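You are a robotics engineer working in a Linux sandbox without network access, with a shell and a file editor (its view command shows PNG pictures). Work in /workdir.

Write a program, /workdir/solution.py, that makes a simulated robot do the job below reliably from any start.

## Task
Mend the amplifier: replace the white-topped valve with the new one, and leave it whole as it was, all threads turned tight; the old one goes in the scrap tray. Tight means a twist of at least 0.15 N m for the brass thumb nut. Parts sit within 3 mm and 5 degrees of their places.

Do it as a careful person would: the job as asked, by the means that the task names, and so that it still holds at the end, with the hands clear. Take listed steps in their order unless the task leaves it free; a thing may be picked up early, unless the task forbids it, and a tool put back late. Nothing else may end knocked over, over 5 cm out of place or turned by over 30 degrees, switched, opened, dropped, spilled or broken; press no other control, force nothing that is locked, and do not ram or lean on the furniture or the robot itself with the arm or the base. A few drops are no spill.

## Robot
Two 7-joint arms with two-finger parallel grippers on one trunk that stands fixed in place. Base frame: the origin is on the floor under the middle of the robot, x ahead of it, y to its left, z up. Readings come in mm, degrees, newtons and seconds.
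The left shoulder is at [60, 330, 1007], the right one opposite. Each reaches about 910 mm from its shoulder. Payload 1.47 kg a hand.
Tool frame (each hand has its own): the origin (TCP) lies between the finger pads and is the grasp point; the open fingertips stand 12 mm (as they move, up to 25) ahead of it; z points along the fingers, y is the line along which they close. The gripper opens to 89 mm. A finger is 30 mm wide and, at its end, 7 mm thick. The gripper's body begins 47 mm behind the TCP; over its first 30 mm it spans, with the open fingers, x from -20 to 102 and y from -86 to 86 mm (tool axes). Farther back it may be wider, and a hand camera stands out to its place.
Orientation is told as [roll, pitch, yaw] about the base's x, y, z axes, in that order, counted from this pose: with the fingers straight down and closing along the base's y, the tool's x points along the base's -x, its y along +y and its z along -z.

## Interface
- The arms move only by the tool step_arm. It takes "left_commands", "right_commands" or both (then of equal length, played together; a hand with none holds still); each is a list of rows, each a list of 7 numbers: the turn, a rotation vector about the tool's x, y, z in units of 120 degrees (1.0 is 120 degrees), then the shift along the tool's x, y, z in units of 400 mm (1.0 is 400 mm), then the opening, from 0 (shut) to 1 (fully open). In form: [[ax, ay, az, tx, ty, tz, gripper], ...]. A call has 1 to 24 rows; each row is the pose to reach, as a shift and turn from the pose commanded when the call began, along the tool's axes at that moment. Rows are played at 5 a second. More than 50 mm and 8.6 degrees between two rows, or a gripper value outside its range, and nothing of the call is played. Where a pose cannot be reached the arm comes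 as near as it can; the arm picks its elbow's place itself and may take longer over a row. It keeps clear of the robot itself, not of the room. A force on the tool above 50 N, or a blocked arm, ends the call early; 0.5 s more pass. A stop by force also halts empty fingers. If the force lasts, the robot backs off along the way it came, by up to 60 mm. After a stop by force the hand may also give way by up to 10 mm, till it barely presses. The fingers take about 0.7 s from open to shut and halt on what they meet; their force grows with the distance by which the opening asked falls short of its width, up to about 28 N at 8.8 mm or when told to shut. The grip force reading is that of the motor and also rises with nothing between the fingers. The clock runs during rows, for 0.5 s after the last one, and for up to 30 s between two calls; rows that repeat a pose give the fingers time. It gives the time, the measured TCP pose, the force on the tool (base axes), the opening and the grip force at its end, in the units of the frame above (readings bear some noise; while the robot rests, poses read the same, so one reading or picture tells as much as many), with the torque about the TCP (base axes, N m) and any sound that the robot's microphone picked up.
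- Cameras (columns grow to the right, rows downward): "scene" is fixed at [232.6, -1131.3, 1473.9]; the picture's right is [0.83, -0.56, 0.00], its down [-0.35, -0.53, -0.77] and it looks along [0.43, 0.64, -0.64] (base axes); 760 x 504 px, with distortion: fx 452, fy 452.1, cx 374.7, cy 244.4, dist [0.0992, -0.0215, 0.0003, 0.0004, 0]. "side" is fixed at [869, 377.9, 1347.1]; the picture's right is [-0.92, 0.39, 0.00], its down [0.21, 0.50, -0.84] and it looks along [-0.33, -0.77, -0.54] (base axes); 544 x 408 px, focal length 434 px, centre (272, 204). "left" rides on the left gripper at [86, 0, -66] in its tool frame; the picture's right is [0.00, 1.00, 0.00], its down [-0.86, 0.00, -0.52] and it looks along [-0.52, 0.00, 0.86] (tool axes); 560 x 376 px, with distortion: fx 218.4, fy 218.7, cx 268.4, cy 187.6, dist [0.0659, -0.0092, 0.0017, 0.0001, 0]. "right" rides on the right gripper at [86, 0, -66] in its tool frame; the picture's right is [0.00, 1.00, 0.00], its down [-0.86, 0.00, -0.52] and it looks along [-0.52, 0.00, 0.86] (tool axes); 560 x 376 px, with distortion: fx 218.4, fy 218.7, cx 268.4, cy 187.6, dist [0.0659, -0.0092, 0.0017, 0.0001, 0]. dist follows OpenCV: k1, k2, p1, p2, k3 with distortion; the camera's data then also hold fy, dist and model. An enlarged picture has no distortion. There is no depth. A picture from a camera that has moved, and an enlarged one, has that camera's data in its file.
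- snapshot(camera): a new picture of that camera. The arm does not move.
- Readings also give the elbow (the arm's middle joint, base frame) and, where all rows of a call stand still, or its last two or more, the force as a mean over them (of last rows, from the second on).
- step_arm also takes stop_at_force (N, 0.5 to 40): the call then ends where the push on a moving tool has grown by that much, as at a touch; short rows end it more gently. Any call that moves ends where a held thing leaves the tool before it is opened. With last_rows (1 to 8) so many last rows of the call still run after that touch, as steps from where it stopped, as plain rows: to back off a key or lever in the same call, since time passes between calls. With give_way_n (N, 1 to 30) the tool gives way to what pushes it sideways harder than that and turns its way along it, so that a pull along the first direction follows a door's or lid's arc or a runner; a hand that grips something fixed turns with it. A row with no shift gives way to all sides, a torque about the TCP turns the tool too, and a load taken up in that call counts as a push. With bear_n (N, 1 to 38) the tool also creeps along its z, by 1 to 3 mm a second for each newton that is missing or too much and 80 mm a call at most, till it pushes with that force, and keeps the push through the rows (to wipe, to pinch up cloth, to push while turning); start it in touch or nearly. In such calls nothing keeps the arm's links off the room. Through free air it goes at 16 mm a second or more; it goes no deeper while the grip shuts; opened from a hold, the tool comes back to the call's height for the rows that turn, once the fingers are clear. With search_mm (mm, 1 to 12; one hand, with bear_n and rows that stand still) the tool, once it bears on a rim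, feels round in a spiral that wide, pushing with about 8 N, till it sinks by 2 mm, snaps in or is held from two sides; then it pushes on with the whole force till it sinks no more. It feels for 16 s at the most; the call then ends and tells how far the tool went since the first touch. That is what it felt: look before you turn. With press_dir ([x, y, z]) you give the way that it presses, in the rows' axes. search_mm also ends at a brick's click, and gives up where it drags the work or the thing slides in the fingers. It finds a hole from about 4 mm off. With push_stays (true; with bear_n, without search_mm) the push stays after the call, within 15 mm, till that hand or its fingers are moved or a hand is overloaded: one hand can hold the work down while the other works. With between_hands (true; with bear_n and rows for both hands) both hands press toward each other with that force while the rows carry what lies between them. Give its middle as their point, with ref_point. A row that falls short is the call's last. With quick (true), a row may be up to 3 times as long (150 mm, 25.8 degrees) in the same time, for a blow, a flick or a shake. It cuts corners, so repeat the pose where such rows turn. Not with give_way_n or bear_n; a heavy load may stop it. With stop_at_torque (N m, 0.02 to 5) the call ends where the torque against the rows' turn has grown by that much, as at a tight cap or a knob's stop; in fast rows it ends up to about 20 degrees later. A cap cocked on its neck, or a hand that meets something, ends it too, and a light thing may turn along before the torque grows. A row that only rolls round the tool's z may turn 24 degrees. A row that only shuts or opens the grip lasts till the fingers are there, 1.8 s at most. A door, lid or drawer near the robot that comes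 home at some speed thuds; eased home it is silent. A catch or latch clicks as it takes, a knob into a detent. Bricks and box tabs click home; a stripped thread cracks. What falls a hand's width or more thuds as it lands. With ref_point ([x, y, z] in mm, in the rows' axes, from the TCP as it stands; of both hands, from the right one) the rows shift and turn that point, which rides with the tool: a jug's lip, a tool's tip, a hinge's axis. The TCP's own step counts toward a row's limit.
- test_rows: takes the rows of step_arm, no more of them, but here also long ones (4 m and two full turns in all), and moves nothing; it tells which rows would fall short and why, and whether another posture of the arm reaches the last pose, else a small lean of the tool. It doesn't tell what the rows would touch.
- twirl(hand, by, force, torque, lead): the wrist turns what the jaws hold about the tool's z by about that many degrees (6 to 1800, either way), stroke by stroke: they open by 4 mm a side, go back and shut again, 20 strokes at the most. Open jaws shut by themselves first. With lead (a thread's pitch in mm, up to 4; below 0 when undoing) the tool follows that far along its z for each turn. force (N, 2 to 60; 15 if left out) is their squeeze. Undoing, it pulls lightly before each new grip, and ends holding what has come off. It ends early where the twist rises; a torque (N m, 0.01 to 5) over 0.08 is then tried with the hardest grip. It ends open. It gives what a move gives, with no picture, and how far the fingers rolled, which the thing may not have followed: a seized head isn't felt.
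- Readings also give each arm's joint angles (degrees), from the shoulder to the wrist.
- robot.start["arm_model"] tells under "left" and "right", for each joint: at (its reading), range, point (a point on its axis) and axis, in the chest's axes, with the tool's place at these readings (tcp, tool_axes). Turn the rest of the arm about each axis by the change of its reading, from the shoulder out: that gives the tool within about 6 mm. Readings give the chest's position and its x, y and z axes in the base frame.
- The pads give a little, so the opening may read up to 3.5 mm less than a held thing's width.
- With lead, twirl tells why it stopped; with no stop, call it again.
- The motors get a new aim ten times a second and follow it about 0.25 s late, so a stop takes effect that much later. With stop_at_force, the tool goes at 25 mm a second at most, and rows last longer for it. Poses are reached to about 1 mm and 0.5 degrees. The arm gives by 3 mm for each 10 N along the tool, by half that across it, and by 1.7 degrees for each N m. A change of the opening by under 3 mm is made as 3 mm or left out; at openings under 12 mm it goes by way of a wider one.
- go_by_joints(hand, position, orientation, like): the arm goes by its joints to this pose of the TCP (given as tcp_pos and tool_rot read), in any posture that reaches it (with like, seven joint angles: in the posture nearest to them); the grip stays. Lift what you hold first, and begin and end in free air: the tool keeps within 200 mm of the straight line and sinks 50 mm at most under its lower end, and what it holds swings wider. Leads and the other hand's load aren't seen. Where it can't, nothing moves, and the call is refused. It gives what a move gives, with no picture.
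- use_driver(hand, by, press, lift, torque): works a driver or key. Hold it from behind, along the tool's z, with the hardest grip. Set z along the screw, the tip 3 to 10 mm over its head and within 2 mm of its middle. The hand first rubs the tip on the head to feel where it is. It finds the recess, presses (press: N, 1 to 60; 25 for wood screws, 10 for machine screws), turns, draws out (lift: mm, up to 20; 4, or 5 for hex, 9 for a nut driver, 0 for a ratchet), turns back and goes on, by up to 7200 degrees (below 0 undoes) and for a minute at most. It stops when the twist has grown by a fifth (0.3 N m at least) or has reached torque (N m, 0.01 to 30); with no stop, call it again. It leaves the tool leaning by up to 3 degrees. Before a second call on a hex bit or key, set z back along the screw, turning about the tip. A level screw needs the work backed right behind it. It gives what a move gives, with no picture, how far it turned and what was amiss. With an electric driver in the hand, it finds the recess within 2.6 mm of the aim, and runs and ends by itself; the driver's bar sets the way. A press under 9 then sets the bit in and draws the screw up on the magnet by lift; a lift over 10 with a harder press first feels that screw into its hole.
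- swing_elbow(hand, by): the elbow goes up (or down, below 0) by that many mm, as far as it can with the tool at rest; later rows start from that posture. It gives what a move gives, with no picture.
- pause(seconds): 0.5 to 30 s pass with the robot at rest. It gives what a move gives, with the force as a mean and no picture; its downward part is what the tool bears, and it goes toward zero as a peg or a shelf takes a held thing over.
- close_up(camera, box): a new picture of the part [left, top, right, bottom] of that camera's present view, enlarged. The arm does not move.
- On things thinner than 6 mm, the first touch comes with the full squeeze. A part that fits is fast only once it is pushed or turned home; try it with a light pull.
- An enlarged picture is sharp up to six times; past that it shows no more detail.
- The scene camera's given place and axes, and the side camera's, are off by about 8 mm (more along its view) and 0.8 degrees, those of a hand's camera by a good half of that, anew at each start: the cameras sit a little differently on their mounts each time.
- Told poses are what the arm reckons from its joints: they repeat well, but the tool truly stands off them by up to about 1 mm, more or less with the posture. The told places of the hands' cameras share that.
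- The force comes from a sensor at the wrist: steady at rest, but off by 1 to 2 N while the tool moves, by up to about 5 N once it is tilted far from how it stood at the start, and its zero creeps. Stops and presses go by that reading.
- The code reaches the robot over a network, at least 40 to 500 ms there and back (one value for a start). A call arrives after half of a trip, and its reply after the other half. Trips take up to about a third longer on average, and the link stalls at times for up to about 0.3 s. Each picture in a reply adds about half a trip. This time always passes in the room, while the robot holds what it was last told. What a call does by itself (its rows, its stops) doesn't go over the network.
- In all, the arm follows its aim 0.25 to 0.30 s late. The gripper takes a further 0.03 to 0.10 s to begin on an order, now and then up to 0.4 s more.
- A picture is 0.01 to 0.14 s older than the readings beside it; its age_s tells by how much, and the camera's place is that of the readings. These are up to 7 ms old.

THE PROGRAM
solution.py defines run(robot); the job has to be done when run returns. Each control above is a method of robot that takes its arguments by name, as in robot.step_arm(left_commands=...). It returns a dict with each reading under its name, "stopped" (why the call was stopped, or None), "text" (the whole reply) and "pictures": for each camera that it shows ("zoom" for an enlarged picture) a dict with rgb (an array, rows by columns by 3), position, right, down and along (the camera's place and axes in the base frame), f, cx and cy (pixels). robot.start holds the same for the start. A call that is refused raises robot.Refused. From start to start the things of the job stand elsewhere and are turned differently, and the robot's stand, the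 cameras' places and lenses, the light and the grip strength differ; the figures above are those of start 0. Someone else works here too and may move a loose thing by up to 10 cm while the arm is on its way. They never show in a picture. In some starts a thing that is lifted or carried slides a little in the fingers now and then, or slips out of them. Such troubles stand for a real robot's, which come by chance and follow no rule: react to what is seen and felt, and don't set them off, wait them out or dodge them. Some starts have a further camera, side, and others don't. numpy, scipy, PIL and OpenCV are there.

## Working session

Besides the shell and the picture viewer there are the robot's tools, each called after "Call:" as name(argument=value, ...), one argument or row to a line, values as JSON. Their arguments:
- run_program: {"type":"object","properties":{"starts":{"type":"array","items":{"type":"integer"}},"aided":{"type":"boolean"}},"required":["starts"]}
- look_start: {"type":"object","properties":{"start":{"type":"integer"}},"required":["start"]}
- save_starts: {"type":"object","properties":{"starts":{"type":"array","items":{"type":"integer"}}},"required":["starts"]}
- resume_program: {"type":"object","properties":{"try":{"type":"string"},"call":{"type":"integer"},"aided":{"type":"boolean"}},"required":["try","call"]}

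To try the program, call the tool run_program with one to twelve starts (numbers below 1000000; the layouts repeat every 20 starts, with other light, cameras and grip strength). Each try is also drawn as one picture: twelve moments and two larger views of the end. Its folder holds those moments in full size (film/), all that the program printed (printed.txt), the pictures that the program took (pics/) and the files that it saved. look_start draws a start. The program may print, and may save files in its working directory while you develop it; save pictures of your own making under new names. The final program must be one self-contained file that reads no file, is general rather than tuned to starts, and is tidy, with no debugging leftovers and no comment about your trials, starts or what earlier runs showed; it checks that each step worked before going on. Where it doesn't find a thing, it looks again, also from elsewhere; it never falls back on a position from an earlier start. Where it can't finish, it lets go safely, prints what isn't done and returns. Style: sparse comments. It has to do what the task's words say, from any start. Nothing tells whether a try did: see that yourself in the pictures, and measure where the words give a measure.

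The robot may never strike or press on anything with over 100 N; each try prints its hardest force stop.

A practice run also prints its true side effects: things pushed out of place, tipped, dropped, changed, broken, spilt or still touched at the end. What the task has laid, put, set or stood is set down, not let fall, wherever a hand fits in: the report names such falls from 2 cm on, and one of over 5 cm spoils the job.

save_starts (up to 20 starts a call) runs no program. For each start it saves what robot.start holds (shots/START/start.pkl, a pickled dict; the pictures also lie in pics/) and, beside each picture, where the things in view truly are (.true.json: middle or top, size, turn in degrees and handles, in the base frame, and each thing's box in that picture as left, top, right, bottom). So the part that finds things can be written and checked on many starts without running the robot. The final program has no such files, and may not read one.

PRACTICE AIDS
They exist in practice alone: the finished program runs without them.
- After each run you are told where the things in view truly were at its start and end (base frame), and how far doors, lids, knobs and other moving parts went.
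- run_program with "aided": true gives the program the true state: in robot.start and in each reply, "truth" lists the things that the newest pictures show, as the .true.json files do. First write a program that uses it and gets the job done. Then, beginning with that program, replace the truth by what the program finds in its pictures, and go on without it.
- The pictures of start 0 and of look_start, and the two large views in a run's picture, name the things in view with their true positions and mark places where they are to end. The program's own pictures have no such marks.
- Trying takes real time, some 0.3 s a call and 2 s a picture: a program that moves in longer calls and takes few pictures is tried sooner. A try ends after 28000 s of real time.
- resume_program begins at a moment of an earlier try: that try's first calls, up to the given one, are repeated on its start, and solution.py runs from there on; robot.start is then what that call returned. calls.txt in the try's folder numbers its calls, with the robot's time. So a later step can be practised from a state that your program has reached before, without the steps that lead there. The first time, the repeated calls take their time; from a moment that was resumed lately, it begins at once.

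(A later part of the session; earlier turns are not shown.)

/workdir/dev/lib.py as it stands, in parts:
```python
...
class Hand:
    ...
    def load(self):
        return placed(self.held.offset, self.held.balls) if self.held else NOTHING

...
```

```bash
cd /workdir; n=$(grep -n "scrap tray is no longer" runs/030_start65/trace.txt | cut -d: -f1); sed -n "$((n-14)),$((n+62))p" runs/030_start65/trace.txt | cut -c1-210
```

```text
# route old valve 6.4 ('right', 'lean 10', array([-2., -0., 34.]), 'goal', array([629., 141., 775.]), 'tilt 62') 0.7s
179 460 step_ r glide<travel<take<pick<fetch [661.0 -639.6 846.6] [0.1 -0.1 -150.1] F [-0.4 -0.2 -0.2] T [0.04 -0.07 -0.02] o 58.3  
180 463 go_by r travel<take<pick<fetch<scrap [613.1 -253.9 987.3] [0.1 10.0 -111.7] F [-0.6 -0.5 -0.1] T [0.08 -0.1 -0.02] o 58.3  
181 465 step_ r glide<travel<take<pick<fetch<scrap [612.0 -251.0 920.4] [0.1 9.9 -111.1] F [-0.5 -0.4 0.2] T [0.07 -0.1 -0.02] o 58.3  
182 466 step_ r set_jaws<take<pick<fetch<scrap [611.9 -251.1 920.3] [0.1 9.9 -111.2] F [-0.4 -0.2 -0.1] T [0.05 -0.07 -0.02] o 43.2  
# fit old valve reach 7 sup 0.83 moved [ 0.1 -1.8  0. ] err [-0.9 -0.5 -0. ] yaw 158.6/-111.0 tilt 0.2/0 0.2s
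184 468 step_ r glide<take<pick<fetch<scrap [613.3 -254.5 912.7] [0.1 9.9 -111.2] F [-0.5 -0.2 0.3] T [0.03 -0.08 -0.02] o 43.2  
185 471 step_ r glide<take<pick<fetch<scrap [614.8 -246.9 873.4] [0.1 9.9 -111.2] F [-0.3 -0.1 -0.3] T [0.03 -0.06 -0.02] o 43.2 {'_force': 6} 
186 473 step_ r set_jaws<take<pick<fetch<scrap [615.2 -247.2 873.8] [0.2 9.9 -111.2] F [1.1 -0.8 0.3] T [0.05 -0.11 -0.02] o 28.9  
187 476 step_ r lift<pick<fetch<scrap [614.9 -247.1 918.4] [-0.1 10.3 -111.2] F [-0.8 -0.5 -0.3] T [0.07 -0.12 -0.03] o 28.9 {'_force': 22} heard: pop
188 477 step_ r glide<arch<travel<overlook<aim_at<scrap [614.3 -247.3 998.3] [-0.1 10.3 -111.2] F [-0.2 -0.4 -0.4] T [0.06 -0.05 -0.02] o 28.9  
189 481 step_ r glide<arch<travel<overlook<aim_at<scrap [601.7 153.4 998.4] [-0.1 -52.4 -24.3] F [-0.8 -0.1 -0.4] T [0.02 -0.08 0.03] o 28.9  
190 483 step_ r glide<arch<travel<overlook<aim_at<scrap [602.3 153.4 836.3] [-0.1 -52.3 -24.3] F [-0.9 0.1 -0.4] T [0.01 -0.09 0.02] o 28.9  
# fit scrap tray reach 7 sup 0.44 moved [-6.4  3.2  0. ] err [-6.9  3.4  0. ] yaw 170.4/-99.0 tilt 0.0/0 0.7s
# SETBACK the scrap tray is no longer in its place
192 486 step_ r glide<recover [602.3 153.5 867.2] [-0.1 -52.3 -24.4] F [-0.9 -0.2 -0.8] T [0.02 -0.12 0.05] o 28.9 {'_force': 25} 
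# route old valve 7.0 ('right', 'lean 10', array([ 1.,  2., 34.]), 'goal', array([732.,   0., 771.]), 'tilt 62') 0.8s
193 491 step_ r glide<travel<carry<lay [602.1 153.4 977.7] [-0.1 -52.3 -24.3] F [-0.9 -0.1 -0.6] T [0.01 -0.11 0.04] o 28.9  
194 495 go_by r travel<carry<lay<store<put_down [702.3 -2.3 866.3] [63.8 17.4 -88.1] F [-0.5 -0.3 -0.8] T [0.04 -0.06 0.01] o 28.9  
195 496 step_ r glide<travel<carry<lay<store [701.4 -1.8 831.3] [63.8 17.4 -88.0] F [-0.4 -0.4 -0.4] T [0.04 -0.02 0.02] o 28.9  
# held old valve err [-1.5 -4.1 -1. ] yaw -89.5/-93.0 tilt 62.1/63
196 499 step_ r glide<lay<store<put_down<recover [701.5 -1.5 802.1] [63.8 17.4 -88.0] F [-0.6 -0.3 -0.6] T [0.03 -0.05 0.0] o 28.9 {'_force': 8} 
197 501 step_ r lay<store<put_down<recover [701.6 -1.5 784.5] [64.1 17.4 -87.9] F [-0.6 -0.3 1.2] T [0.02 0.02 0.01] o 28.9 {'_force': 3} stopped in row 7 (right hand): force
198 502 step_ r set_jaws<let_go<lay<store<put_down<recover [701.6 -1.5 784.7] [63.4 17.6 -88.2] F [-0.4 -0.1 0.1] T [0.01 -0.01 -0.02] o 42.4  
199 504 step_ r glide<let_go<lay<store<put_down [661.3 -8.5 804.1] [63.7 17.8 -88.3] F [-0.4 0.1 0.2] T [0.0 -0.01 -0.04] o 42.4  
# let go ('old valve', 'err [ 0.  61.   0.3] yaw 90.0/-111.0 tilt 91.3/91')
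# fit old valve reach 20 sup 0.31 moved [-22.3 -20.8  -0.5] err [-22.3  40.2  -0.2] yaw 90.0/-111.0 tilt 91.3/91 1.1s
201 508 step_ r glide<travel<<genexpr><face<lookouts [661.3 -8.6 839.3] [63.9 18.0 -88.6] F [-0.8 0.1 0.2] T [0.0 -0.02 -0.05] o 42.4  
202 514 go_by r travel<<genexpr><face<lookouts<search<find [653.8 8.8 932.0] [-20.4 22.7 87.1] F [-0.8 -0.3 -0.3] T [0.03 -0.12 0.03] o 42.4  
204 519 go_by r travel<park<use<observer<glances<recognise [316.2 -466.1 1156.7] [0.0 -0.1 152.0] F [-0.4 -0.9 -0.4] T [0.14 -0.06 -0.02] o 42.4  
205 523 go_by l travel<<genexpr><face<glances<recognise<sear [654.9 185.4 824.6] [0.1 31.1 113.5] F [-0.1 0.2 0.5] T [0.0 0.0 -0.02] o 88.8  
# fit old valve reach 3 sup 0.39 moved [-0.  0.  0.] err [-53.1 207.7   0.3] yaw -165.0/-111.0 tilt 91.2/91 0.3s
207 531 go_by l travel<<genexpr><face<glances<recognise<sear [647.5 135.6 830.3] [1.9 21.3 -145.6] F [0.1 0.2 0.7] T [-0.06 0.03 -0.03] o 88.8  
# fit old valve reach 3 sup 0.40 moved [-1.6  0.5 -0. ] err [-48.9 199.9   0.5] yaw 15.0/-111.0 tilt 91.2/91 0.3s
209 535 step_ l glide<arch<travel<<genexpr><face<glances [643.3 98.5 825.0] [-0.2 31.2 -148.8] F [0.1 0.4 1.1] T [-0.1 0.07 -0.05] o 88.8  
# fit old valve reach 3 sup 0.38 moved [ 1.2 -0.4  0. ] err [-48.2 191.    0.1] yaw -15.0/-111.0 tilt 91.3/91 0.3s
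211 539 step_ l glide<arch<travel<<genexpr><face<glances [652.6 106.8 829.7] [2.0 21.5 -147.8] F [0.0 0.7 0.6] T [-0.12 0.04 -0.04] o 88.8  
# fit old valve reach 3 sup 0.42 moved [ 0.3  0.1 -0. ] err [-52.4 180.5   0.3] yaw -15.0/-111.0 tilt 91.3/91 0.3s
213 544 go_by l travel<park<use<observer<lookouts<search [315.3 466.7 1157.1] [0.1 0.5 -152.0] F [0.0 0.2 0.7] T [-0.04 0.0 -0.02] o 88.8  
214 547 go_by r travel<<genexpr><face<lookouts<search<find [664.1 67.4 954.8] [14.5 4.3 -88.8] F [-0.7 -0.5 -0.7] T [0.07 -0.12 -0.01] o 42.4  
216 552 go_by r travel<park<use<observer<glances<recognise [315.5 -466.3 1157.1] [-0.2 0.2 151.9] F [-0.4 -0.3 0.5] T [0.05 -0.07 -0.01] o 42.4  
217 557 go_by l travel<<genexpr><face<glances<recognise<sear [618.8 84.7 824.4] [-0.1 31.2 -150.8] F [0.2 0.6 1.1] T [-0.14 0.1 -0.05] o 88.8  
# fit old valve reach 3 sup 0.39 moved [0. 0. 0.] err [-74.6 162.9   0.1] yaw 105.0/-111.0 tilt 91.2/91 0.4s
219 562 step_ l glide<arch<travel<<genexpr><face<glances [627.4 92.7 830.1] [1.8 21.2 -150.0] F [0.0 0.3 1.1] T [-0.08 0.06 -0.03] o 88.8  
# fit old valve reach 3 sup 0.38 moved [ 0.3 -0.6  0. ] err [-75.2 161.4   0.1] yaw 105.0/-111.0 tilt 91.2/91 0.3s
221 570 go_by l travel<<genexpr><face<glances<recognise<sear [651.5 221.4 858.9] [0.0 31.2 96.2] F [-0.5 0.2 0.6] T [0.01 -0.04 0.02] o 88.8  
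222 572 step_ l glide<travel<<genexpr><face<glances<recognis [651.1 221.4 823.9] [0.1 31.2 96.2] F [-0.4 0.1 0.6] T [0.01 -0.04 0.02] o 88.8  
# fit old valve reach 3 sup 0.40 moved [-0.2 -0.7  0. ] err [-61.  241.2   0.4] yaw 60.0/-111.0 tilt 91.2/91 0.3s
224 580 go_by l travel<<genexpr><face<glances<recognise<sear [632.2 167.6 829.9] [1.8 21.4 -143.4] F [0.0 0.1 0.8] T [-0.05 0.03 -0.03] o 88.8  
# fit old valve reach 3 sup 0.38 moved [-0.3 -1.8 -0. ] err [-72.6 241.3   0.6] yaw -120.0/-111.0 tilt 91.2/91 0.3s
226 585 go_by l travel<park<use<observer<lookouts<search [315.9 466.4 1156.2] [-0.2 0.2 -151.9] F [-0.1 0.5 0.4] T [-0.08 -0.02 -0.03] o 88.8  
227 590 go_by r travel<<genexpr><face<lookouts<search<find [743.9 -65.2 984.3] [-16.0 17.2 179.8] F [-0.4 -0.3 -0.1] T [0.05 -0.08 -0.02] o 42.4  
228 592 step_ r glide<travel<<genexpr><face<lookouts<search [742.7 -63.6 981.5] [-16.0 17.2 179.8] F [-0.5 -0.1 0.2] T [0.01 -0.06 -0.02] o 42.4  
230 596 go_by r travel<park<use<observer<glances<recognise [315.5 -466.4 1156.8] [0.2 0.1 151.9] F [-0.4 -0.3 0.0] T [0.06 -0.06 -0.01] o 42.4  
231 600 go_by l travel<<genexpr><face<glances<recognise<sear [647.7 147.4 824.3] [-0.1 31.1 -144.5] F [-0.1 0.2 1.1] T [-0.09 0.04 -0.05] o 88.8  
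# fit old valve reach 3 sup 0.39 moved [-0.1 -0.3 -0. ] err [-45.4 216.5   0. ] yaw -165.0/-111.0 tilt 91.2/91 0.3s
233 605 step_ l glide<arch<travel<<genexpr><face<glances [656.1 155.5 830.2] [2.0 21.5 -143.5] F [-0.2 0.5 0.9] T [-0.11 0.02 -0.06] o 88.8  
# fit old valve reach 3 sup 0.51 moved [-1.  -0.8  0. ] err [-47.5 204.3   0.3] yaw 15.0/-111.0 tilt 91.2/91 0.3s
235 614 go_by l travel<<genexpr><face<glances<recognise<sear [585.7 234.8 824.0] [-0.2 30.9 95.8] F [-0.7 0.2 0.4] T [-0.02 -0.08 0.04] o 88.8  
# fit old valve reach 3 sup 0.39 moved [-0.1 -0.1  0. ] err [-127.5  252.3    0.3] yaw -75.0/-111.0 tilt 91.2/91 0.3s
237 622 go_by l travel<<genexpr><face<glances<recognise<sear [576.2 190.6 833.1] [3.4 11.4 -143.3] F [-0.3 0.5 0.9] T [-0.1 -0.04 -0.04] o 88.8  
# fit old valve reach 3 sup 0.40 moved [ 0.4 -0.2 -0. ] err [-128.6  247.5    0.3] yaw -75.0/-111.0 tilt 91.2/91 0.4s
239 627 go_by l travel<park<use<observer<lookouts<search [315.5 466.0 1156.6] [0.1 0.1 -152.0] F [0.0 0.5 0.3] T [-0.09 -0.01 -0.02] o 88.8  
240 631 go_by r travel<<genexpr><face<lookouts<search<find [691.8 32.7 1057.7] [8.4 24.4 -139.4] F [-0.6 -0.4 0.0] T [0.05 -0.09 0.0] o 42.4  
242 639 go_by r travel<park<use<observer<glances<recognise [315.8 -466.2 1156.8] [0.0 0.2 152.2] F [-0.2 -0.3 -0.1] T [0.05 -0.05 -0.02] o 42.4  
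243 644 go_by l travel<<genexpr><face<glances<recognise<sear [577.0 224.3 824.2] [0.1 31.3 94.5] F [-0.3 0.2 0.3] T [-0.01 -0.05 0.01] o 88.8  
# fit old valve reach 3 sup 0.24 moved [-2.1 -0.1 -0. ] err [-138.6  250.1    0.4] yaw 120.0/-111.0 tilt 91.2/91 0.2s
245 651 go_by l travel<<genexpr><face<glances<recognise<sear [565.7 180.1 833.5] [3.3 11.4 -144.4] F [-0.3 0.1 1.0] T [-0.02 -0.02 -0.02] o 88.8  
# fit old valve reach 3 sup 0.39 moved [ 0.2  0.4 -0. ] err [-128.7  249.2    0.3] yaw -60.0/-111.0 tilt 91.0/91 0.3s
247 664 go_by l travel<<genexpr><face<glances<recognise<sear [553.3 205.0 823.8] [0.3 31.3 91.9] F [-0.4 0.3 0.6] T [-0.02 -0.05 0.01] o 88.8  
# fit old valve reach 3 sup 0.44 moved [-0.1 -0.1  0. ] err [-155.4  213.4    0.5] yaw -15.0/-111.0 tilt 91.3/91 0.3s
249 672 go_by l travel<<genexpr><face<glances<recognise<sear [540.6 161.7 833.1] [3.6 11.4 -147.2] F [-0.1 0.2 0.5] T [-0.04 -0.02 -0.02] o 88.8  
# fit old valve reach 3 sup 0.45 moved [-1.1 -0.   0. ] err [-161.5  199.7    0.9] yaw -15.0/-111.0 tilt 91.3/91 0.3s
252 679 step_ l glide<arch<travel<<genexpr><face<glances [630.4 94.4 824.8] [0.0 31.0 -149.7] F [-0.1 0.4 1.0] T [-0.09 0.03 -0.06] o 88.8  
# fit old valve reach 3 sup 0.32 moved [-0.   0.1  0. ] err [-70.9 170.9   0.6] yaw -105.0/-111.0 tilt 91.3/91 0.3s
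254 683 step_ l glide<arch<travel<<genexpr><face<glances [640.6 102.7 830.2] [2.1 21.4 -148.6] F [0.2 0.2 0.8] T [-0.06 0.05 -0.03] o 88.8  
# fit old valve reach 3 sup 0.40 moved [-0. -0. -0.] err [-76.2 159.8   0.6] yaw 75.0/-111.0 tilt 91.3/91 0.3s
```

```bash
cd /workdir; cat dev/t_show.py; sed -n 30,70p dev/logs.py; cat src/30_view.py
```

```text
import sys; sys.path.insert(0,'dev')
from logs import *; import lib as L; from lib import *
# usage: t_show.py cols run:n ...
K={'amplifier':Amplifier,'scrap tray':Tray,'valve holder':Holder,'bar':Bar,'first nut':Nut,'second nut':Nut,'socket':Socket}
ims=[]; cache={}
for a in sys.argv[2:]:
    run,n=a.split(':'); V=cache.setdefault(run,None) or full(run,L); cache[run]=V
    v=[v for v in V if v.n>=int(n)][0]; v0=v.rgb
    for f in v.fits[-3:]:
        v.rgb=v0; im=draw(v,L,K.get(f['thing'],Valve)('a').outline,f['pose'],1)
        m=(im!=v0).any(-1); out=v0.copy() if f is v.fits[-3:][0] else out; out[m]=im[m]
    ims.append(cv2.putText((out if v.fits else v0).copy(),'%s:%d'%(run[4:],v.n),(5,20),0,.6,(255,255,0),2))
sheet(ims,int(sys.argv[1]))
        if im.ndim==2: im=np.dstack([im]*3)
        out[i//cols*h:i//cols*h+im.shape[0],i%cols*w:i%cols*w+im.shape[1]]=np.clip(im,0,255)
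    cv2.imwrite(f'/workdir/dev/{name}.png',out[...,::-1])
def draw(v,L,outline,T,k=2,crop=None):
    t=L.Trace(v,outline,T); t.match(T,.8); im=cv2.resize(v.rgb,None,fx=k,fy=k,interpolation=cv2.INTER_CUBIC); uv=(t.pixels(T)+.5)*k-.5
    for p,w,m in zip(uv,t.weight,t.misses(T)): cv2.circle(im,tuple(np.round(p*8).astype(int)),9,(0,255,0) if w>.3 and abs(m)<.6 else (255,0,255),-1,cv2.LINE_AA,3)
    if crop:
        c=np.clip((uv.min(0)+uv.max(0))/2,np.array(crop)/2,np.array(im.shape[1::-1])-np.array(crop)/2).astype(int); im=im[max(c[1]-crop[1]//2,0):c[1]+crop[1]//2,max(c[0]-crop[0]//2,0):c[0]+crop[0]//2]
    return im

def start_views(s,L):
    import json
    d=pickle.load(open(f'/workdir/shots/{s}/start.pkl','rb')); out=[]; T={}
    for f in glob.glob(f'/workdir/shots/{s}/pics/*.true.json'):
        for t in json.load(open(f))['things']: T[(t['name'],tuple(t.get('centre',t.get('top'))))]=t
    for c,p in d['pictures'].items():
        h=None
        if c in('left','right'):
            h=Fake(L); h.pose=L.shift(d[c+'_tcp_pos']); h.pose[:3,:3]=L.Rotation.from_euler('xyz',d[c+'_tool_rot'],degrees=True).as_matrix()@L.DOWN[:3,:3]
        v=L.View(p,h); v.cam=c; v.truth=list(T.values()); out.append(v)
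    return out

def full(run,L):
    """views with calibrated cameras frozen, fits and states attached"""
    H={h:Fake(L) for h in('left','right')}; out=[]; truth=None; amp=None; fits=[]
    for n,name,k,o,st,tag in load(run):
        if name=='cal': H[o['hand']].camera=o['camera']; H[o['hand']].calibrated=True; amp=o['amp']
        if name=='fit' and out: out[-1].fits.append(o)
        if name=='state': state=o
        for h in H:
            if h+'_tcp_pos' in o:
                T=L.shift(o[h+'_tcp_pos']); T[:3,:3]=L.Rotation.from_euler('xyz',o[h+'_tool_rot'],degrees=True).as_matrix()@L.DOWN[:3,:3]; H[h].pose=T; H[h].opening=o[h+'_opening']; H[h].name=h
        truth=o.get('truth') or truth
        for c,p in o['pictures'].items():
            cam=k.get('camera',c); v=L.View(p,H.get(cam)); v.n,v.cam,v.kind,v.stack,v.tag,v.truth,v.amp,v.fits=n,cam,c,st,tag,truth,amp,[]
            v.tcp=H[cam].pose if cam in H else None
            out.append(v)
    return out
# ---------------------------------------------------------------- pictures

CAMERA = shift([86.2, 0, -65.8]) @ about(Y, -31.15) @ about(Z, 90)


def ramp(value, low, high):
    return np.clip((value - low) / (high - low), 0, 1)


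def sample(image, uv):
    flat_uv = uv.reshape(-1, 2).astype(np.float32)
    padded = np.resize(flat_uv, (-(-len(flat_uv) // 1024), 1024, 2))
    values = cv2.remap(image, padded, None, cv2.INTER_LINEAR, borderMode=cv2.BORDER_REPLICATE)
    return values.reshape(-1, *image.shape[2:])[:len(flat_uv)].reshape(uv.shape[:-1] + image.shape[2:])


def hidden(points, eye, balls):
    """Which points lie behind one of the balls."""
    rays, centres = points - eye, balls[:, :3] - eye
    along = unit(rays) @ centres.T
    return ((np.sum(centres ** 2, -1) - along ** 2 < balls[:, 3] ** 2) & (along > 0)
            & (along < np.linalg.norm(rays, axis=-1, keepdims=True))).any(-1)


class View:
    """A picture with its camera; a hand's camera is corrected by what is known of its mount."""

    def __init__(self, picture, hand=None):
        self.rgb = picture["rgb"]
        self.size = np.array(self.rgb.shape[1::-1])
        self.focal = np.array([picture["f"], picture.get("fy", picture["f"])])
        self.centre = np.array([picture["cx"], picture["cy"]])
        self.dist = picture.get("dist", np.zeros(5))
        self.told = shift(picture["position"])
        self.told[:3, :3] = Rotation.from_matrix(
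            np.array([picture["right"], picture["down"], picture["along"]]).T).as_matrix()
        self.hand, self.blurred, self.blockers = hand, {}, NOTHING
        self.clear = np.zeros(self.rgb.shape[:2], np.uint8)
        self.clear[2:-2, 2:-2] = 1
        if hand:
            hand.offsets.append(pos(hand.pose) - pos(self.told @ inv(CAMERA)))
            self.bias = np.mean(hand.offsets, 0)
            self.blockers = placed(self.tool, hand.load)
            self.hide_fingers(self.tool, hand.opening, 1 if hand.calibrated else 4)

    @property
    def tool(self):
        return shift(self.bias) @ self.told @ inv(CAMERA)

    @property
    def pose(self):
        return self.tool @ self.hand.camera if self.hand else self.told

    def pixels(self, points):
        T = self.pose
        p = (points - pos(T)) @ T[:3, :3]
        x, y = np.moveaxis(p[..., :2] / np.maximum(p[..., 2:], 1e-3), -1, 0)
        k1, k2, p1, p2, k3 = self.dist
        r = np.minimum(x * x + y * y, 3)
        bent = [x * k + 2 * p1 * x * y + p2 * (r + 2 * x * x), y * k + p1 * (r + 2 * y * y) + 2 * p2 * x * y]
        return np.clip(self.centre + self.focal * np.stack(bent, -1), -9999, 9999)

    def hide_fingers(self, tool, opening, spare=1):
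        tip = tip_reach(opening)
        parts = [[(x, y, z) for x in (-40, 25) for y in (-70, 70) for z in (-47, -60)]]
        for side in (-1, 1):
            parts.append([(x * (16 + spare), side * (opening / 2 + out), tip - depth) for x in (-1, 1) for depth, out in
                          ((-spare, -spare), (-spare, 6 + spare), (45, -spare), (45, 14 + spare))])
            parts.append([(x * 15, side * y, z) for x in (-1, 1) for y, z in
                          ((opening / 2 + 2, tip - 45), (opening / 2 + 28, tip - 48), (15, -60), (65, -60))])
        for part in parts:
            uv = self.pixels(apply(tool, part))
            cv2.fillConvexPoly(self.clear, cv2.convexHull(uv.astype(np.int32)), 0)

    def sees(self, points):
        return (sample(self.clear, self.pixels(points)) > 0) & ~hidden(points, pos(self.pose), self.blockers)

    def smooth(self, width):
        return cv2.GaussianBlur(self.rgb.astype(np.float32), (0, 0), width)

    def lifted(self, width):
        """The smoothed picture with its shadows lifted, to find edges in."""
        width = round(width, 1)
        if width not in self.blurred:
            self.blurred = {width: 18 * np.sqrt(self.smooth(width) + 4)}
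        return self.blurred[width]

    def colours(self):
        """Maps of how much each pixel is of a kind, judged against the grey-blue of the bench."""
        small = self.smooth(3)[::6, ::6].reshape(-1, 3) + 4
        small = small[small.mean(1) >= np.percentile(small.mean(1), 45)]
        blueness = small[:, 2] / small[:, 0]
        bench = np.median(small[blueness >= np.percentile(blueness, 80)], 0)
        log = np.log((self.smooth(.8) + 10) / (bench + 6))
        red, yellow, light = log[..., 0] - log[..., 1], log[..., 1] - log[..., 2], log.mean(-1)
        return {
            "red": ramp(red, .2, .45) * ramp(red - yellow, 0, .2),
            "brass": ramp(yellow, .35, .65) * ramp(yellow - red, 0, .2),
            "wood": ramp(yellow, .12, .22) * ramp(yellow, .8, .6) * ramp(red, .45, .3) * ramp(light, -.45, -.15),
            "blue": ramp(yellow, -.1, -.3),
            "dark": ramp(light, -.35, -.75),
            "paper": ramp(light, .1, .3) * ramp(abs(yellow), .22, .15),
            "bench": ramp(abs(red + yellow), .17, .09) * ramp(light, -.55, -.3) * ramp(light, .4, .25),
        }


def overhead(views, kind, x, y, z, grow=0):
    """The share of the views in which each place of a level grid is of this kind."""
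    points = np.stack(np.broadcast_arrays(x, y, z), -1)
    total, count = 0, .01
    for view in views:
        seen = view.sees(points)
        values = sample(view.colours[kind], view.pixels(points)) * seen
        total = total + cv2.dilate(values, np.ones((2 * grow + 1,) * 2)) * seen
        count = count + seen
    return (total / np.maximum(count, min(len(views), 1.5))).astype(np.float32)


def around(point, radius):
    return point[0] - radius, point[0] + radius, point[1] - radius, point[1] + radius


def seek(views, patches, yaws, area=(50, 1150, -1100, 900), step=5, avoid=(), props=()):
    """The level pose, on the bench or on props, at which the patches fit best, and the score of that."""
    x, y = np.meshgrid(np.arange(area[0], area[1], step), np.arange(area[2], area[3], step), indexing="ij")
    z, scores, layers = ground(x, y, props), np.zeros((len(yaws),) + x.shape, np.float32), {}
    pad = int(max(np.linalg.norm(places[:, :2], axis=1).max() for _, places, _, _ in patches) / step) + 2
    for kind, places, weight, slack in patches:
        for place, cells in zip(places, np.swapaxes(apply(about(Z, yaws), places), 0, 1)):
            key = kind, place[2], slack
            if key not in layers:
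                layers[key] = np.pad(overhead(views, kind, x, y, z + place[2], int(slack / step + .5)), pad)
            for score, (i, j) in zip(scores, np.round(cells[:, :2] / step).astype(int) + pad):
                score += weight / len(places) * layers[key][i:i + x.shape[0], j:j + x.shape[1]]
    scores[:, ground(x, y, avoid) > BENCH] = -9
    k, i, j = np.unravel_index(scores.argmax(), scores.shape)
    return flat(x[i, j], y[i, j], z[i, j], yaws[k]), scores.max() / sum(max(p[2], 0) for p in patches)
```

```bash
cd /workdir; grep "^#" runs/030_start65/trace.txt | sed -n '/scrap tray is no longer/,$p' | cut -c1-130 | awk '{k=$2$3$4; if (k==p && $2=="fit" && c>2) {c++; next} ; if (k!=p) c=0; c++; p=k; print}' | head -50; python dev/t_show.py 3 030_start65:191 030_start65:200 030_start65:203 030_start65:215 030_start65:229 030_start65:241
```

```text
# SETBACK the scrap tray is no longer in its place
# route old valve 7.0 ('right', 'lean 10', array([ 1.,  2., 34.]), 'goal', array([732.,   0., 771.]), 'tilt 62') 0.8s
# held old valve err [-1.5 -4.1 -1. ] yaw -89.5/-93.0 tilt 62.1/63
# let go ('old valve', 'err [ 0.  61.   0.3] yaw 90.0/-111.0 tilt 91.3/91')
# fit old valve reach 20 sup 0.31 moved [-22.3 -20.8  -0.5] err [-22.3  40.2  -0.2] yaw 90.0/-111.0 tilt 91.3/91 1.1s
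# fit old valve reach 3 sup 0.39 moved [-0.  0.  0.] err [-53.1 207.7   0.3] yaw -165.0/-111.0 tilt 91.2/91 0.3s
# fit old valve reach 3 sup 0.40 moved [-1.6  0.5 -0. ] err [-48.9 199.9   0.5] yaw 15.0/-111.0 tilt 91.2/91 0.3s
# SETBACK the old valve was not found
# fit scrap tray reach 3 sup 0.95 moved [0. 0. 0.] err [-0.6  0.4  0. ] yaw 170.4/-99.0 tilt 0.0/0 0.3s
# fit old valve reach 3 sup 0.18 moved [-2.2 -1.3  0. ] err [-153.2  167.6   -0. ] yaw 30.0/-111.0 tilt 91.3/91 0.3s
# fit old valve reach 3 sup 0.22 moved [0.2 0.4 0. ] err [-143.1  164.2   -0.2] yaw -150.0/-111.0 tilt 91.1/91 0.3s
# fit old valve reach 3 sup 0.21 moved [0.6 0.  0. ] err [-76.9 153.    0.7] yaw 120.0/-111.0 tilt 91.3/91 0.3s
# SETBACK the old valve was not found
# fit old valve reach 3 sup 0.21 moved [1.2 3.1 0.1] err [-76.8 154.2   0.7] yaw 120.0/-111.0 tilt 91.3/91 0.2s
# fit old valve reach 3 sup 0.36 moved [-0.1 -3.3 -0. ] err [-74.7 164.3   0.8] yaw 120.0/-111.0 tilt 91.1/91 0.3s
# fit old valve reach 3 sup 0.16 moved [-1.  -1.9 -0. ] err [-158.7  145.2    0.3] yaw -150.0/-111.0 tilt 91.2/91 0.3s
# SETBACK the old valve was not found
# fit old valve reach 3 sup 0.19 moved [ 0.2 -1.8  0. ] err [-152.8  167.2    0. ] yaw 30.0/-111.0 tilt 91.3/91 0.3s
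# fit old valve reach 3 sup 0.22 moved [-0.2  0.2  0. ] err [-144.6  160.2   -0.3] yaw -150.0/-111.0 tilt 91.2/91 0.3s
# fit old valve reach 3 sup 0.21 moved [1.6 2.2 0.1] err [-76.4 153.9   0.7] yaw 120.0/-111.0 tilt 91.3/91 0.2s
# SETBACK the old valve was not found
```

View /workdir/dev/a.png

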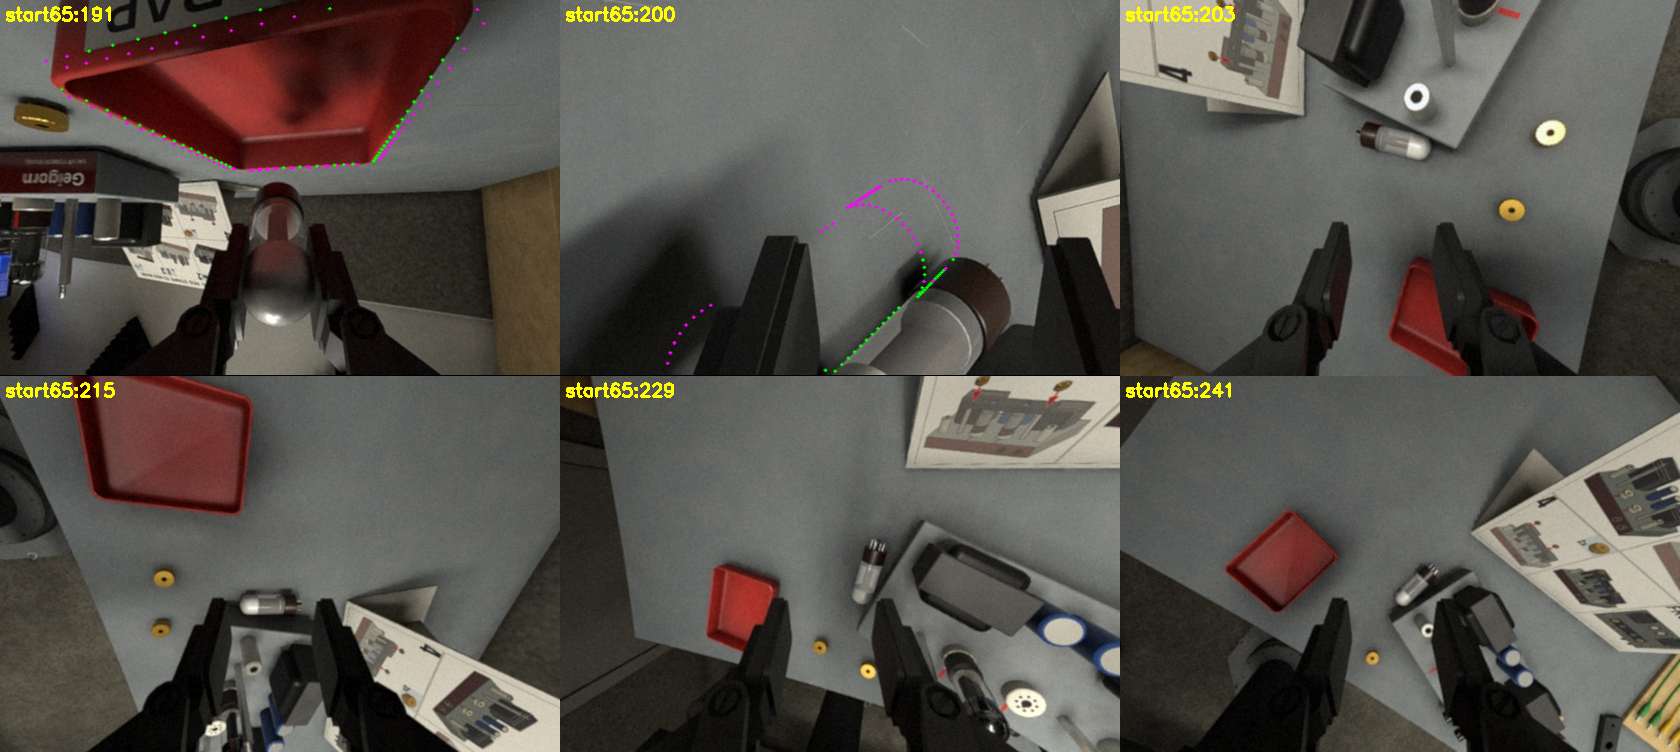

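```bash
cd /workdir; ls runs/029_start70/pics | head -8; ls runs/029_start70/pics | wc -l; ls runs/029_start70/film; python - <<'E'
import json,glob,re
calls=[l.split() for l in open('runs/029_start70/calls.txt')]
print(calls[100])
for f in sorted(glob.glob('runs/029_start70/pics/*.json')):
    j=json.load(open(f))
    if 'position' in j: print(f.split('/')[-1], [round(x) for x in j['position']], [round(x,2) for x in j['along']]) 
E
```

```text
000_left.json
000_left.png
000_right.json
000_right.png
000_scene.json
000_scene.png
000_side.json
000_side.png
92
00_0s.png
01_36s.png
02_78s.png
03_103s.png
04_139s.png
05_200s.png
06_254s.png
07_354s.png
08_439s.png
09_546s.png
10_753s.png
11_828s.png
['101', '241.7', 's', 'step_arm']
000_left.json [377, 28, 1188] [0.52, 0.0, -0.85]
000_right.json [302, -444, 1252] [0.52, -0.0, -0.86]
000_scene.json [283, -1142, 1855] [0.28, 0.6, -0.75]
000_side.json [282, 520, 1181] [0.43, -0.85, -0.32]
005_right.json [702, -487, 1049] [0.12, 0.49, -0.86]
008_right.json [786, -429, 1067] [-0.24, 0.23, -0.94]
010_right.json [793, -329, 1066] [-0.28, -0.2, -0.94]
013_right.json [679, -272, 1049] [0.22, -0.45, -0.86]
016_right.json [603, -609, 1023] [0.3, -0.16, -0.94]
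018_zoom.json [685, -662, 910] [0.0, 0.0, -1.0]
021_right.json [601, -617, 1022] [0.3, -0.16, -0.94]
023_zoom.json [681, -526, 925] [0.0, 0.0, -1.0]
026_zoom.json [710, -534, 924] [-0.16, 0.05, -0.98]
028_zoom.json [675, -660, 926] [0.0, -0.0, -1.0]
031_zoom.json [700, -645, 924] [-0.15, -0.09, -0.99]
033_right.json [814, -555, 1026] [-0.37, -0.34, -0.87]
036_zoom.json [672, -657, 926] [-0.0, -0.0, -1.0]
038_zoom.json [697, -643, 923] [-0.14, -0.09, -0.99]
041_zoom.json [642, -663, 926] [0.0, -0.0, -1.0]
047_right.json [565, 16, 1022] [0.28, 0.2, -0.94]
050_zoom.json [649, 64, 960] [0.0, 0.0, -1.0]
057_zoom.json [590, -614, 904] [0.27, -0.3, -0.92]
070_zoom.json [602, -752, 873] [0.7, 0.68, -0.24]
081_zoom.json [633, -502, 1028] [0.49, 0.17, -0.86]
133_zoom.json [660, 27, 883] [0.0, -0.52, -0.85]
138_zoom.json [602, -365, 1028] [0.42, 0.3, -0.86]
187_zoom.json [559, -622, 878] [0.36, 0.37, -0.86]
192_zoom.json [716, -478, 1016] [-0.13, 0.5, -0.86]
205_zoom.json [823, -118, 882] [-0.5, -0.13, -0.86]
210_zoom.json [721, -491, 999] [-0.09, 0.35, -0.93]
222_zoom.json [532, 108, 810] [0.92, -0.36, -0.12]
229_zoom.json [497, 120, 792] [0.93, -0.36, -0.12]
240_zoom.json [612, -736, 922] [0.48, 0.43, -0.76]
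244_zoom.json [721, -681, 982] [-0.15, 0.08, -0.99]
247_zoom.json [712, -516, 975] [-0.09, -0.64, -0.77]
252_zoom.json [630, -611, 938] [0.37, -0.33, -0.87]
257_zoom.json [758, -649, 956] [-0.38, -0.1, -0.92]
265_zoom.json [722, -356, 1012] [-0.1, -0.38, -0.92]
278_zoom.json [601, -462, 962] [0.62, 0.17, -0.77]
284_zoom.json [822, -120, 877] [-0.5, -0.13, -0.86]
292_zoom.json [680, -515, 1015] [-0.13, 0.5, -0.85]
301_zoom.json [716, -482, 1016] [-0.14, 0.49, -0.86]
306_zoom.json [559, -621, 878] [0.37, 0.37, -0.86]
315_zoom.json [559, -276, 1034] [0.44, -0.27, -0.86]
359_zoom.json [638, 23, 878] [0.14, -0.5, -0.85]
366_zoom.json [657, -414, 1034] [0.35, -0.38, -0.86]
```

View /workdir/runs/029_start70/film.png

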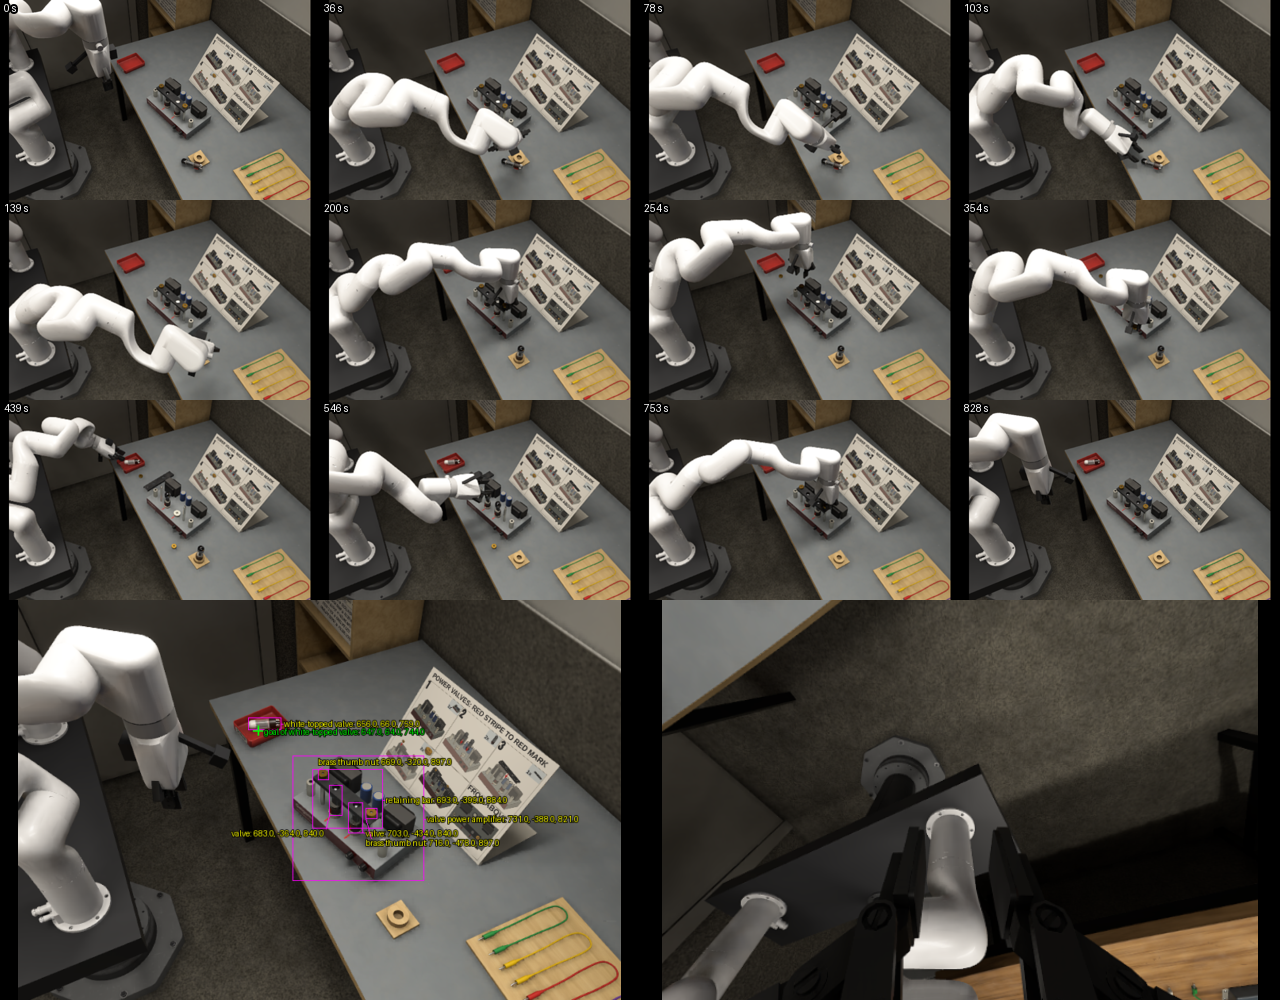

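```bash
cd /workdir; sed -n 195,285p runs/029_start70/calls.txt | awk '{printf "%s:%s:%s  ",$1,$2,substr($4,1,5)}'; echo; grep -n "=====\|zoom\|fit" runs/030_start70/trace.txt | sed -n 30,60p | cut -c1-110; n=$(grep -n "===== put the old" runs/030_start70/trace.txt | cut -d: -f1); sed -n "$((n+10)),$((n+40))p" runs/030_start70/trace.txt | cut -c1-170
```

```text
195:460.9:step_  196:463.5:go_by  197:465.1:step_  198:465.5:close  199:468.2:step_  200:472.3:go_by  201:474.0:step_  202:474.3:close  203:477.6:step_  204:481.2:go_by  205:481.6:close  206:484.9:step_  207:488.0:go_by  208:489.5:step_  209:489.9:close  210:495.5:step_  211:498.9:go_by  212:500.4:step_  213:501.8:step_  214:502.2:close  215:504.0:step_  216:506.7:step_  217:508.2:step_  218:511.1:step_  219:513.6:go_by  220:515.2:step_  221:515.6:close  222:517.1:step_  223:518.9:step_  224:520.0:step_  225:522.3:step_  226:524.2:step_  227:527.1:step_  228:529.0:step_  229:531.0:step_  230:532.9:step_  231:535.9:step_  232:539.9:go_by  233:541.4:step_  234:541.8:close  235:545.6:step_  236:549.5:go_by  237:551.4:step_  238:552.8:step_  239:553.2:close  240:555.2:step_  241:557.8:step_  242:559.3:step_  243:562.2:step_  244:564.9:step_  245:567.7:go_by  246:569.4:step_  247:569.7:close  248:571.7:step_  249:573.6:step_  250:574.6:step_  251:576.5:step_  252:582.8:step_  253:584.3:step_  254:586.0:step_  255:586.3:close  256:589.5:step_  257:591.7:go_by  258:593.4:step_  259:594.9:step_  260:595.2:close  261:596.9:step_  262:599.5:step_  263:601.3:step_  264:604.1:step_  265:606.3:step_  266:612.6:go_by  267:614.0:step_  268:614.4:close  269:616.5:step_  270:618.7:step_  271:619.8:step_  272:621.9:step_  273:625.6:step_  274:627.5:step_  275:631.2:step_  276:632.6:step_  277:636.3:step_  278:637.9:step_  279:641.6:step_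  280:643.1:step_  281:647.0:step_  282:648.5:step_  283:652.4:step_  284:653.9:step_  285:657.6:step_  
219:# fit new valve reach 7 sup 0.97 moved [-0.1  0.   0. ] err [-1.1 -0.7 -0.2] yaw 124.6/-146.0 tilt 0.4/0 0
224:# fit new valve reach 7 sup 0.86 moved [-0.9  0.1  0. ] err [-2.  -0.5 -0.2] yaw 124.6/-146.0 tilt 0.4/0 0
227:# fit new valve reach 7 sup 0.99 moved [ 1.6 -0.8 -0. ] err [-0.4 -1.3 -0.3] yaw 124.6/-146.0 tilt 0.3/0 0
232:# fit new valve reach 7 sup 0.97 moved [-1.1  1.   0. ] err [-1.4 -0.3 -0.2] yaw -144.3/-146.0 tilt 0.4/0 
240:# fit new valve reach 7 sup 0.93 moved [ 0.  -0.7 -0. ] err [-1.4 -0.9 -0.3] yaw -145.5/-146.0 tilt 0.3/0 
247:# fit socket reach 7 sup 0.99 moved [ 0.3 -0.8  0. ]  0.1s
262:# fit new valve reach 7 sup 0.96 moved [-1.4  0.5  0. ] err [-1. -1. -0.] yaw -74.9/-75.0 tilt 0.2/1 0.2s
264:# ===== put the bar back
267:234 566 go_by r travel<take<pick<fetch<refit_bar [720.7 -120.4 920.6] [0.1 0.1 -134.8] F [0.0 0.7 0.1] T [
268:235 568 step_ r glide<travel<take<pick<fetch<refit_bar [721.0 -120.4 811.0] [0.1 0.1 -134.9] F [0.2 0.7 0.
269:236 570 step_ r set_jaws<take<pick<fetch<refit_bar [721.0 -120.4 811.1] [0.1 0.1 -134.9] F [0.1 0.6 0.1] T
270:# fit bar reach 7 sup 0.88 moved [-0.4  0.   0. ] err [ 0.2 -1.5  0. ] yaw -134.8/-135.0 tilt 0.0/0 0.9s
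271:238 572 step_ r glide<take<pick<fetch<refit_bar [721.1 -120.1 806.0] [0.1 0.1 -134.9] F [0.3 0.7 0.0] T [-
272:239 575 step_ r glide<take<pick<fetch<refit_bar [719.9 -121.3 765.9] [0.1 0.1 -134.9] F [0.3 0.8 0.1] T [-
273:240 577 step_ r set_jaws<take<pick<fetch<refit_bar [719.9 -121.2 765.9] [0.1 0.1 -134.9] F [-0.5 0.4 1.2] 
274:241 580 step_ r lift<pick<fetch<refit_bar [719.5 -121.0 811.5] [0.1 0.1 -134.9] F [0.0 0.9 -0.6] T [-0.16 
275:242 582 step_ r glide<arch<travel<overlook<aim_at<refit_bar [720.1 -121.4 949.3] [0.1 0.1 -134.9] F [0.3 1
276:243 585 step_ r glide<arch<travel<overlook<aim_at<refit_bar [623.8 -358.9 948.9] [0.0 0.0 -75.0] F [0.2 0.
277:# fit amplifier reach 7 sup 0.88 moved [0. 0. 0.] err [ 0.2 -0.4  0. ] yaw -74.9/-75.0 tilt 0.0/0 0.6s
280:246 590 step_ r glide<touch<seat<refit_bar [693.5 -394.0 928.2] [0.0 0.0 -75.0] F [0.3 0.5 -0.6] T [-0.11 
281:247 591 step_ r touch<seat<refit_bar [693.5 -393.9 928.5] [0.0 0.0 -75.0] F [0.3 0.8 -0.7] T [-0.14 0.04 0
282:248 593 step_ r glide<touch<seat<refit_bar [694.0 -393.6 908.9] [-0.1 0.0 -74.9] F [-0.7 0.7 0.4] T [-0.17
283:249 595 step_ r set_jaws<let_go<refit_bar [694.0 -393.6 908.9] [0.0 0.0 -74.9] F [0.1 0.8 0.0] T [-0.15 0.
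284:250 596 step_ r glide<let_go<refit_bar [693.5 -393.7 953.7] [0.0 0.0 -74.9] F [0.3 0.7 -0.1] T [-0.13 0.06
286:# fit bar reach 3 sup 0.92 moved [0.4 0.9 0. ] err [ 0.2  0.2 -0. ] yaw -75.0/-75.0 tilt 0.0/0 0.4s
287:# ===== tighten the second nut
293:# fit second nut reach 7 sup 0.94 moved [-0.  -0.4  0. ] err [ 0.1 -1.2  0.5] yaw 150.0/-3.0 tilt 0.0/0 0.
299:# fit amplifier reach 7 sup 0.73 moved [0. 0. 0.] err [ 0.2 -0.4  0. ] yaw -74.9/-75.0 tilt 0.0/0 0.8s
342:# ===== tighten the first nut
348:# fit first nut reach 7 sup 0.97 moved [0.2 0.1 0. ] err [ 1.1 -0.7  0.5] yaw -150.0/82.0 tilt 0.0/0 0.2s
355:# fit amplifier reach 7 sup 0.65 moved [0. 0. 0.] err [ 0.2 -0.4  0. ] yaw -74.9/-75.0 tilt 0.0/0 0.6s
178 438 step_ r lift<pick<fetch<scrap [701.6 -426.6 918.6] [-0.1 10.2 105.3] F [-0.4 1.1 -0.9] T [-0.18 -0.08 0.0] o 28.7 {'_force': 22} heard: pop
179 441 step_ r glide<travel<overlook<aim_at<scrap [700.9 -426.7 1078.3] [-0.1 10.2 105.3] F [-0.5 0.9 -1.1] T [-0.16 -0.08 0.01] o 28.7  
# REFUSED go_by_joints it found no way there; nothing moved
# REFUSED go_by_joints it found no way there; nothing moved
182 445 go_by r travel<overlook<aim_at<scrap [731.0 -336.4 1017.9] [19.4 15.3 157.6] F [-0.6 1.7 -1.5] T [-0.31 -0.11 0.01] o 28.7  
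183 446 go_by r travel<overlook<aim_at<scrap [740.3 -218.2 963.3] [37.6 -1.8 -149.5] F [-1.1 2.4 -1.9] T [-0.41 -0.2 -0.03] o 28.3  
184 450 go_by r travel<overlook<aim_at<scrap [630.3 69.0 837.7] [-0.4 -51.8 -21.2] F [-2.5 3.9 -1.9] T [-0.45 -0.37 -0.37] o 28.3  
# fit scrap tray reach 7 sup 0.76 moved [-1.1  1.4  0. ] err [-1.4  0.1  0. ] yaw -171.3/-81.0 tilt 0.0/0 0.5s
186 452 step_ r glide<arch<travel<carry<aim_at [628.9 70.6 837.5] [-0.4 -51.8 -21.2] F [-2.6 3.7 -1.6] T [-0.42 -0.35 -0.34] o 28.3  
# held old valve err [-0.2 -1.1  1.7] yaw -111.5/136.0 tilt 61.8/59
# held old valve err [-0.2 -1.1  1.7] yaw -111.5/136.0 tilt 61.8/59
187 454 step_ r glide<lay<scrap [628.9 70.7 808.5] [-0.4 -51.9 -21.3] F [-2.6 3.5 -1.8] T [-0.41 -0.38 -0.33] o 28.3 {'_force': 8} 
188 457 step_ r lay<scrap [629.7 71.2 795.6] [-0.3 -51.9 -21.3] F [-2.4 3.8 -0.9] T [-0.45 -0.43 -0.35] o 28.3 {'_force': 3} stopped in row 6 (right hand): force
189 458 step_ r set_jaws<let_go<lay<scrap [629.2 70.3 795.3] [-0.3 -52.0 -21.3] F [-2.4 3.8 -1.4] T [-0.44 -0.38 -0.37] o 43.0  
190 460 step_ r glide<let_go<lay<scrap [596.1 83.3 823.2] [-0.3 -52.0 -21.3] F [-2.4 3.7 -1.4] T [-0.43 -0.38 -0.36] o 43.0  
# let go ('old valve', 'err [-8.4  2.1  0.3] yaw 68.7/60.0 tilt 91.3/91')
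# fit old valve reach 20 sup 0.83 moved [ 8.5 -2.4  0.2] err [ 0.  -0.3  0.5] yaw 68.7/60.0 tilt 91.3/91 1.2s
# ===== have the first nut at hand
# ===== have the second nut at hand
# ===== plug in the new valve
192 468 step_ r glide<travel<<genexpr><face<look [526.1 83.9 1042.9] [-0.4 -51.9 -21.2] F [-2.4 3.7 -1.1] T [-0.42 -0.35 -0.35] o 43.0  
193 472 step_ r glide<travel<<genexpr><face<look [455.3 83.4 1042.8] [-0.3 -52.0 -21.3] F [-2.5 3.8 -1.4] T [-0.44 -0.39 -0.36] o 43.0  
194 474 step_ r glide<travel<<genexpr><face<look [385.1 83.3 1042.8] [-0.3 -52.0 -21.3] F [-2.3 3.6 -1.6] T [-0.43 -0.39 -0.34] o 43.0  
195 478 go_by r travel<<genexpr><face<look<read_stripe<key_i [562.7 -706.2 854.1] [-18.7 69.5 -163.0] F [-0.8 2.4 -0.3] T [-0.12 -0.09 -0.43] o 43.0  
196 480 step_ r glide<travel<<genexpr><face<look<read_stripe [633.6 -705.5 818.2] [-19.4 69.7 -163.8] F [-0.9 2.8 -0.4] T [-0.14 -0.09 -0.47] o 43.0  
# fit new valve reach 7 sup 0.97 moved [-0.1  0.   0. ] err [-1.1 -0.7 -0.2] yaw 124.6/-146.0 tilt 0.4/0 0.2s
# stripe None False err [-1.1 -0.7 -0.2] yaw 124.6/-146.0 tilt 0.4/0
198 484 step_ r glide<travel<<genexpr><face<look [583.8 -754.7 818.0] [-19.3 69.7 -163.8] F [-1.0 2.6 -0.4] T [-0.12 -0.1 -0.47] o 43.0  
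199 488 go_by r travel<<genexpr><face<look<read_stripe<key_i [650.7 -707.3 934.6] [3.6 11.5 163.5] F [-0.8 1.7 -0.5] T [-0.27 -0.12 -0.03] o 43.0  
200 489 step_ r glide<travel<<genexpr><face<look<read_stripe [700.3 -657.5 934.3] [3.5 11.4 163.5] F [-0.8 1.4 -0.4] T [-0.23 -0.13 -0.03] o 43.0  
# fit new valve reach 7 sup 0.86 moved [-0.9  0.1  0. ] err [-2.  -0.5 -0.2] yaw 124.6/-146.0 tilt 0.4/0 0.2s
```

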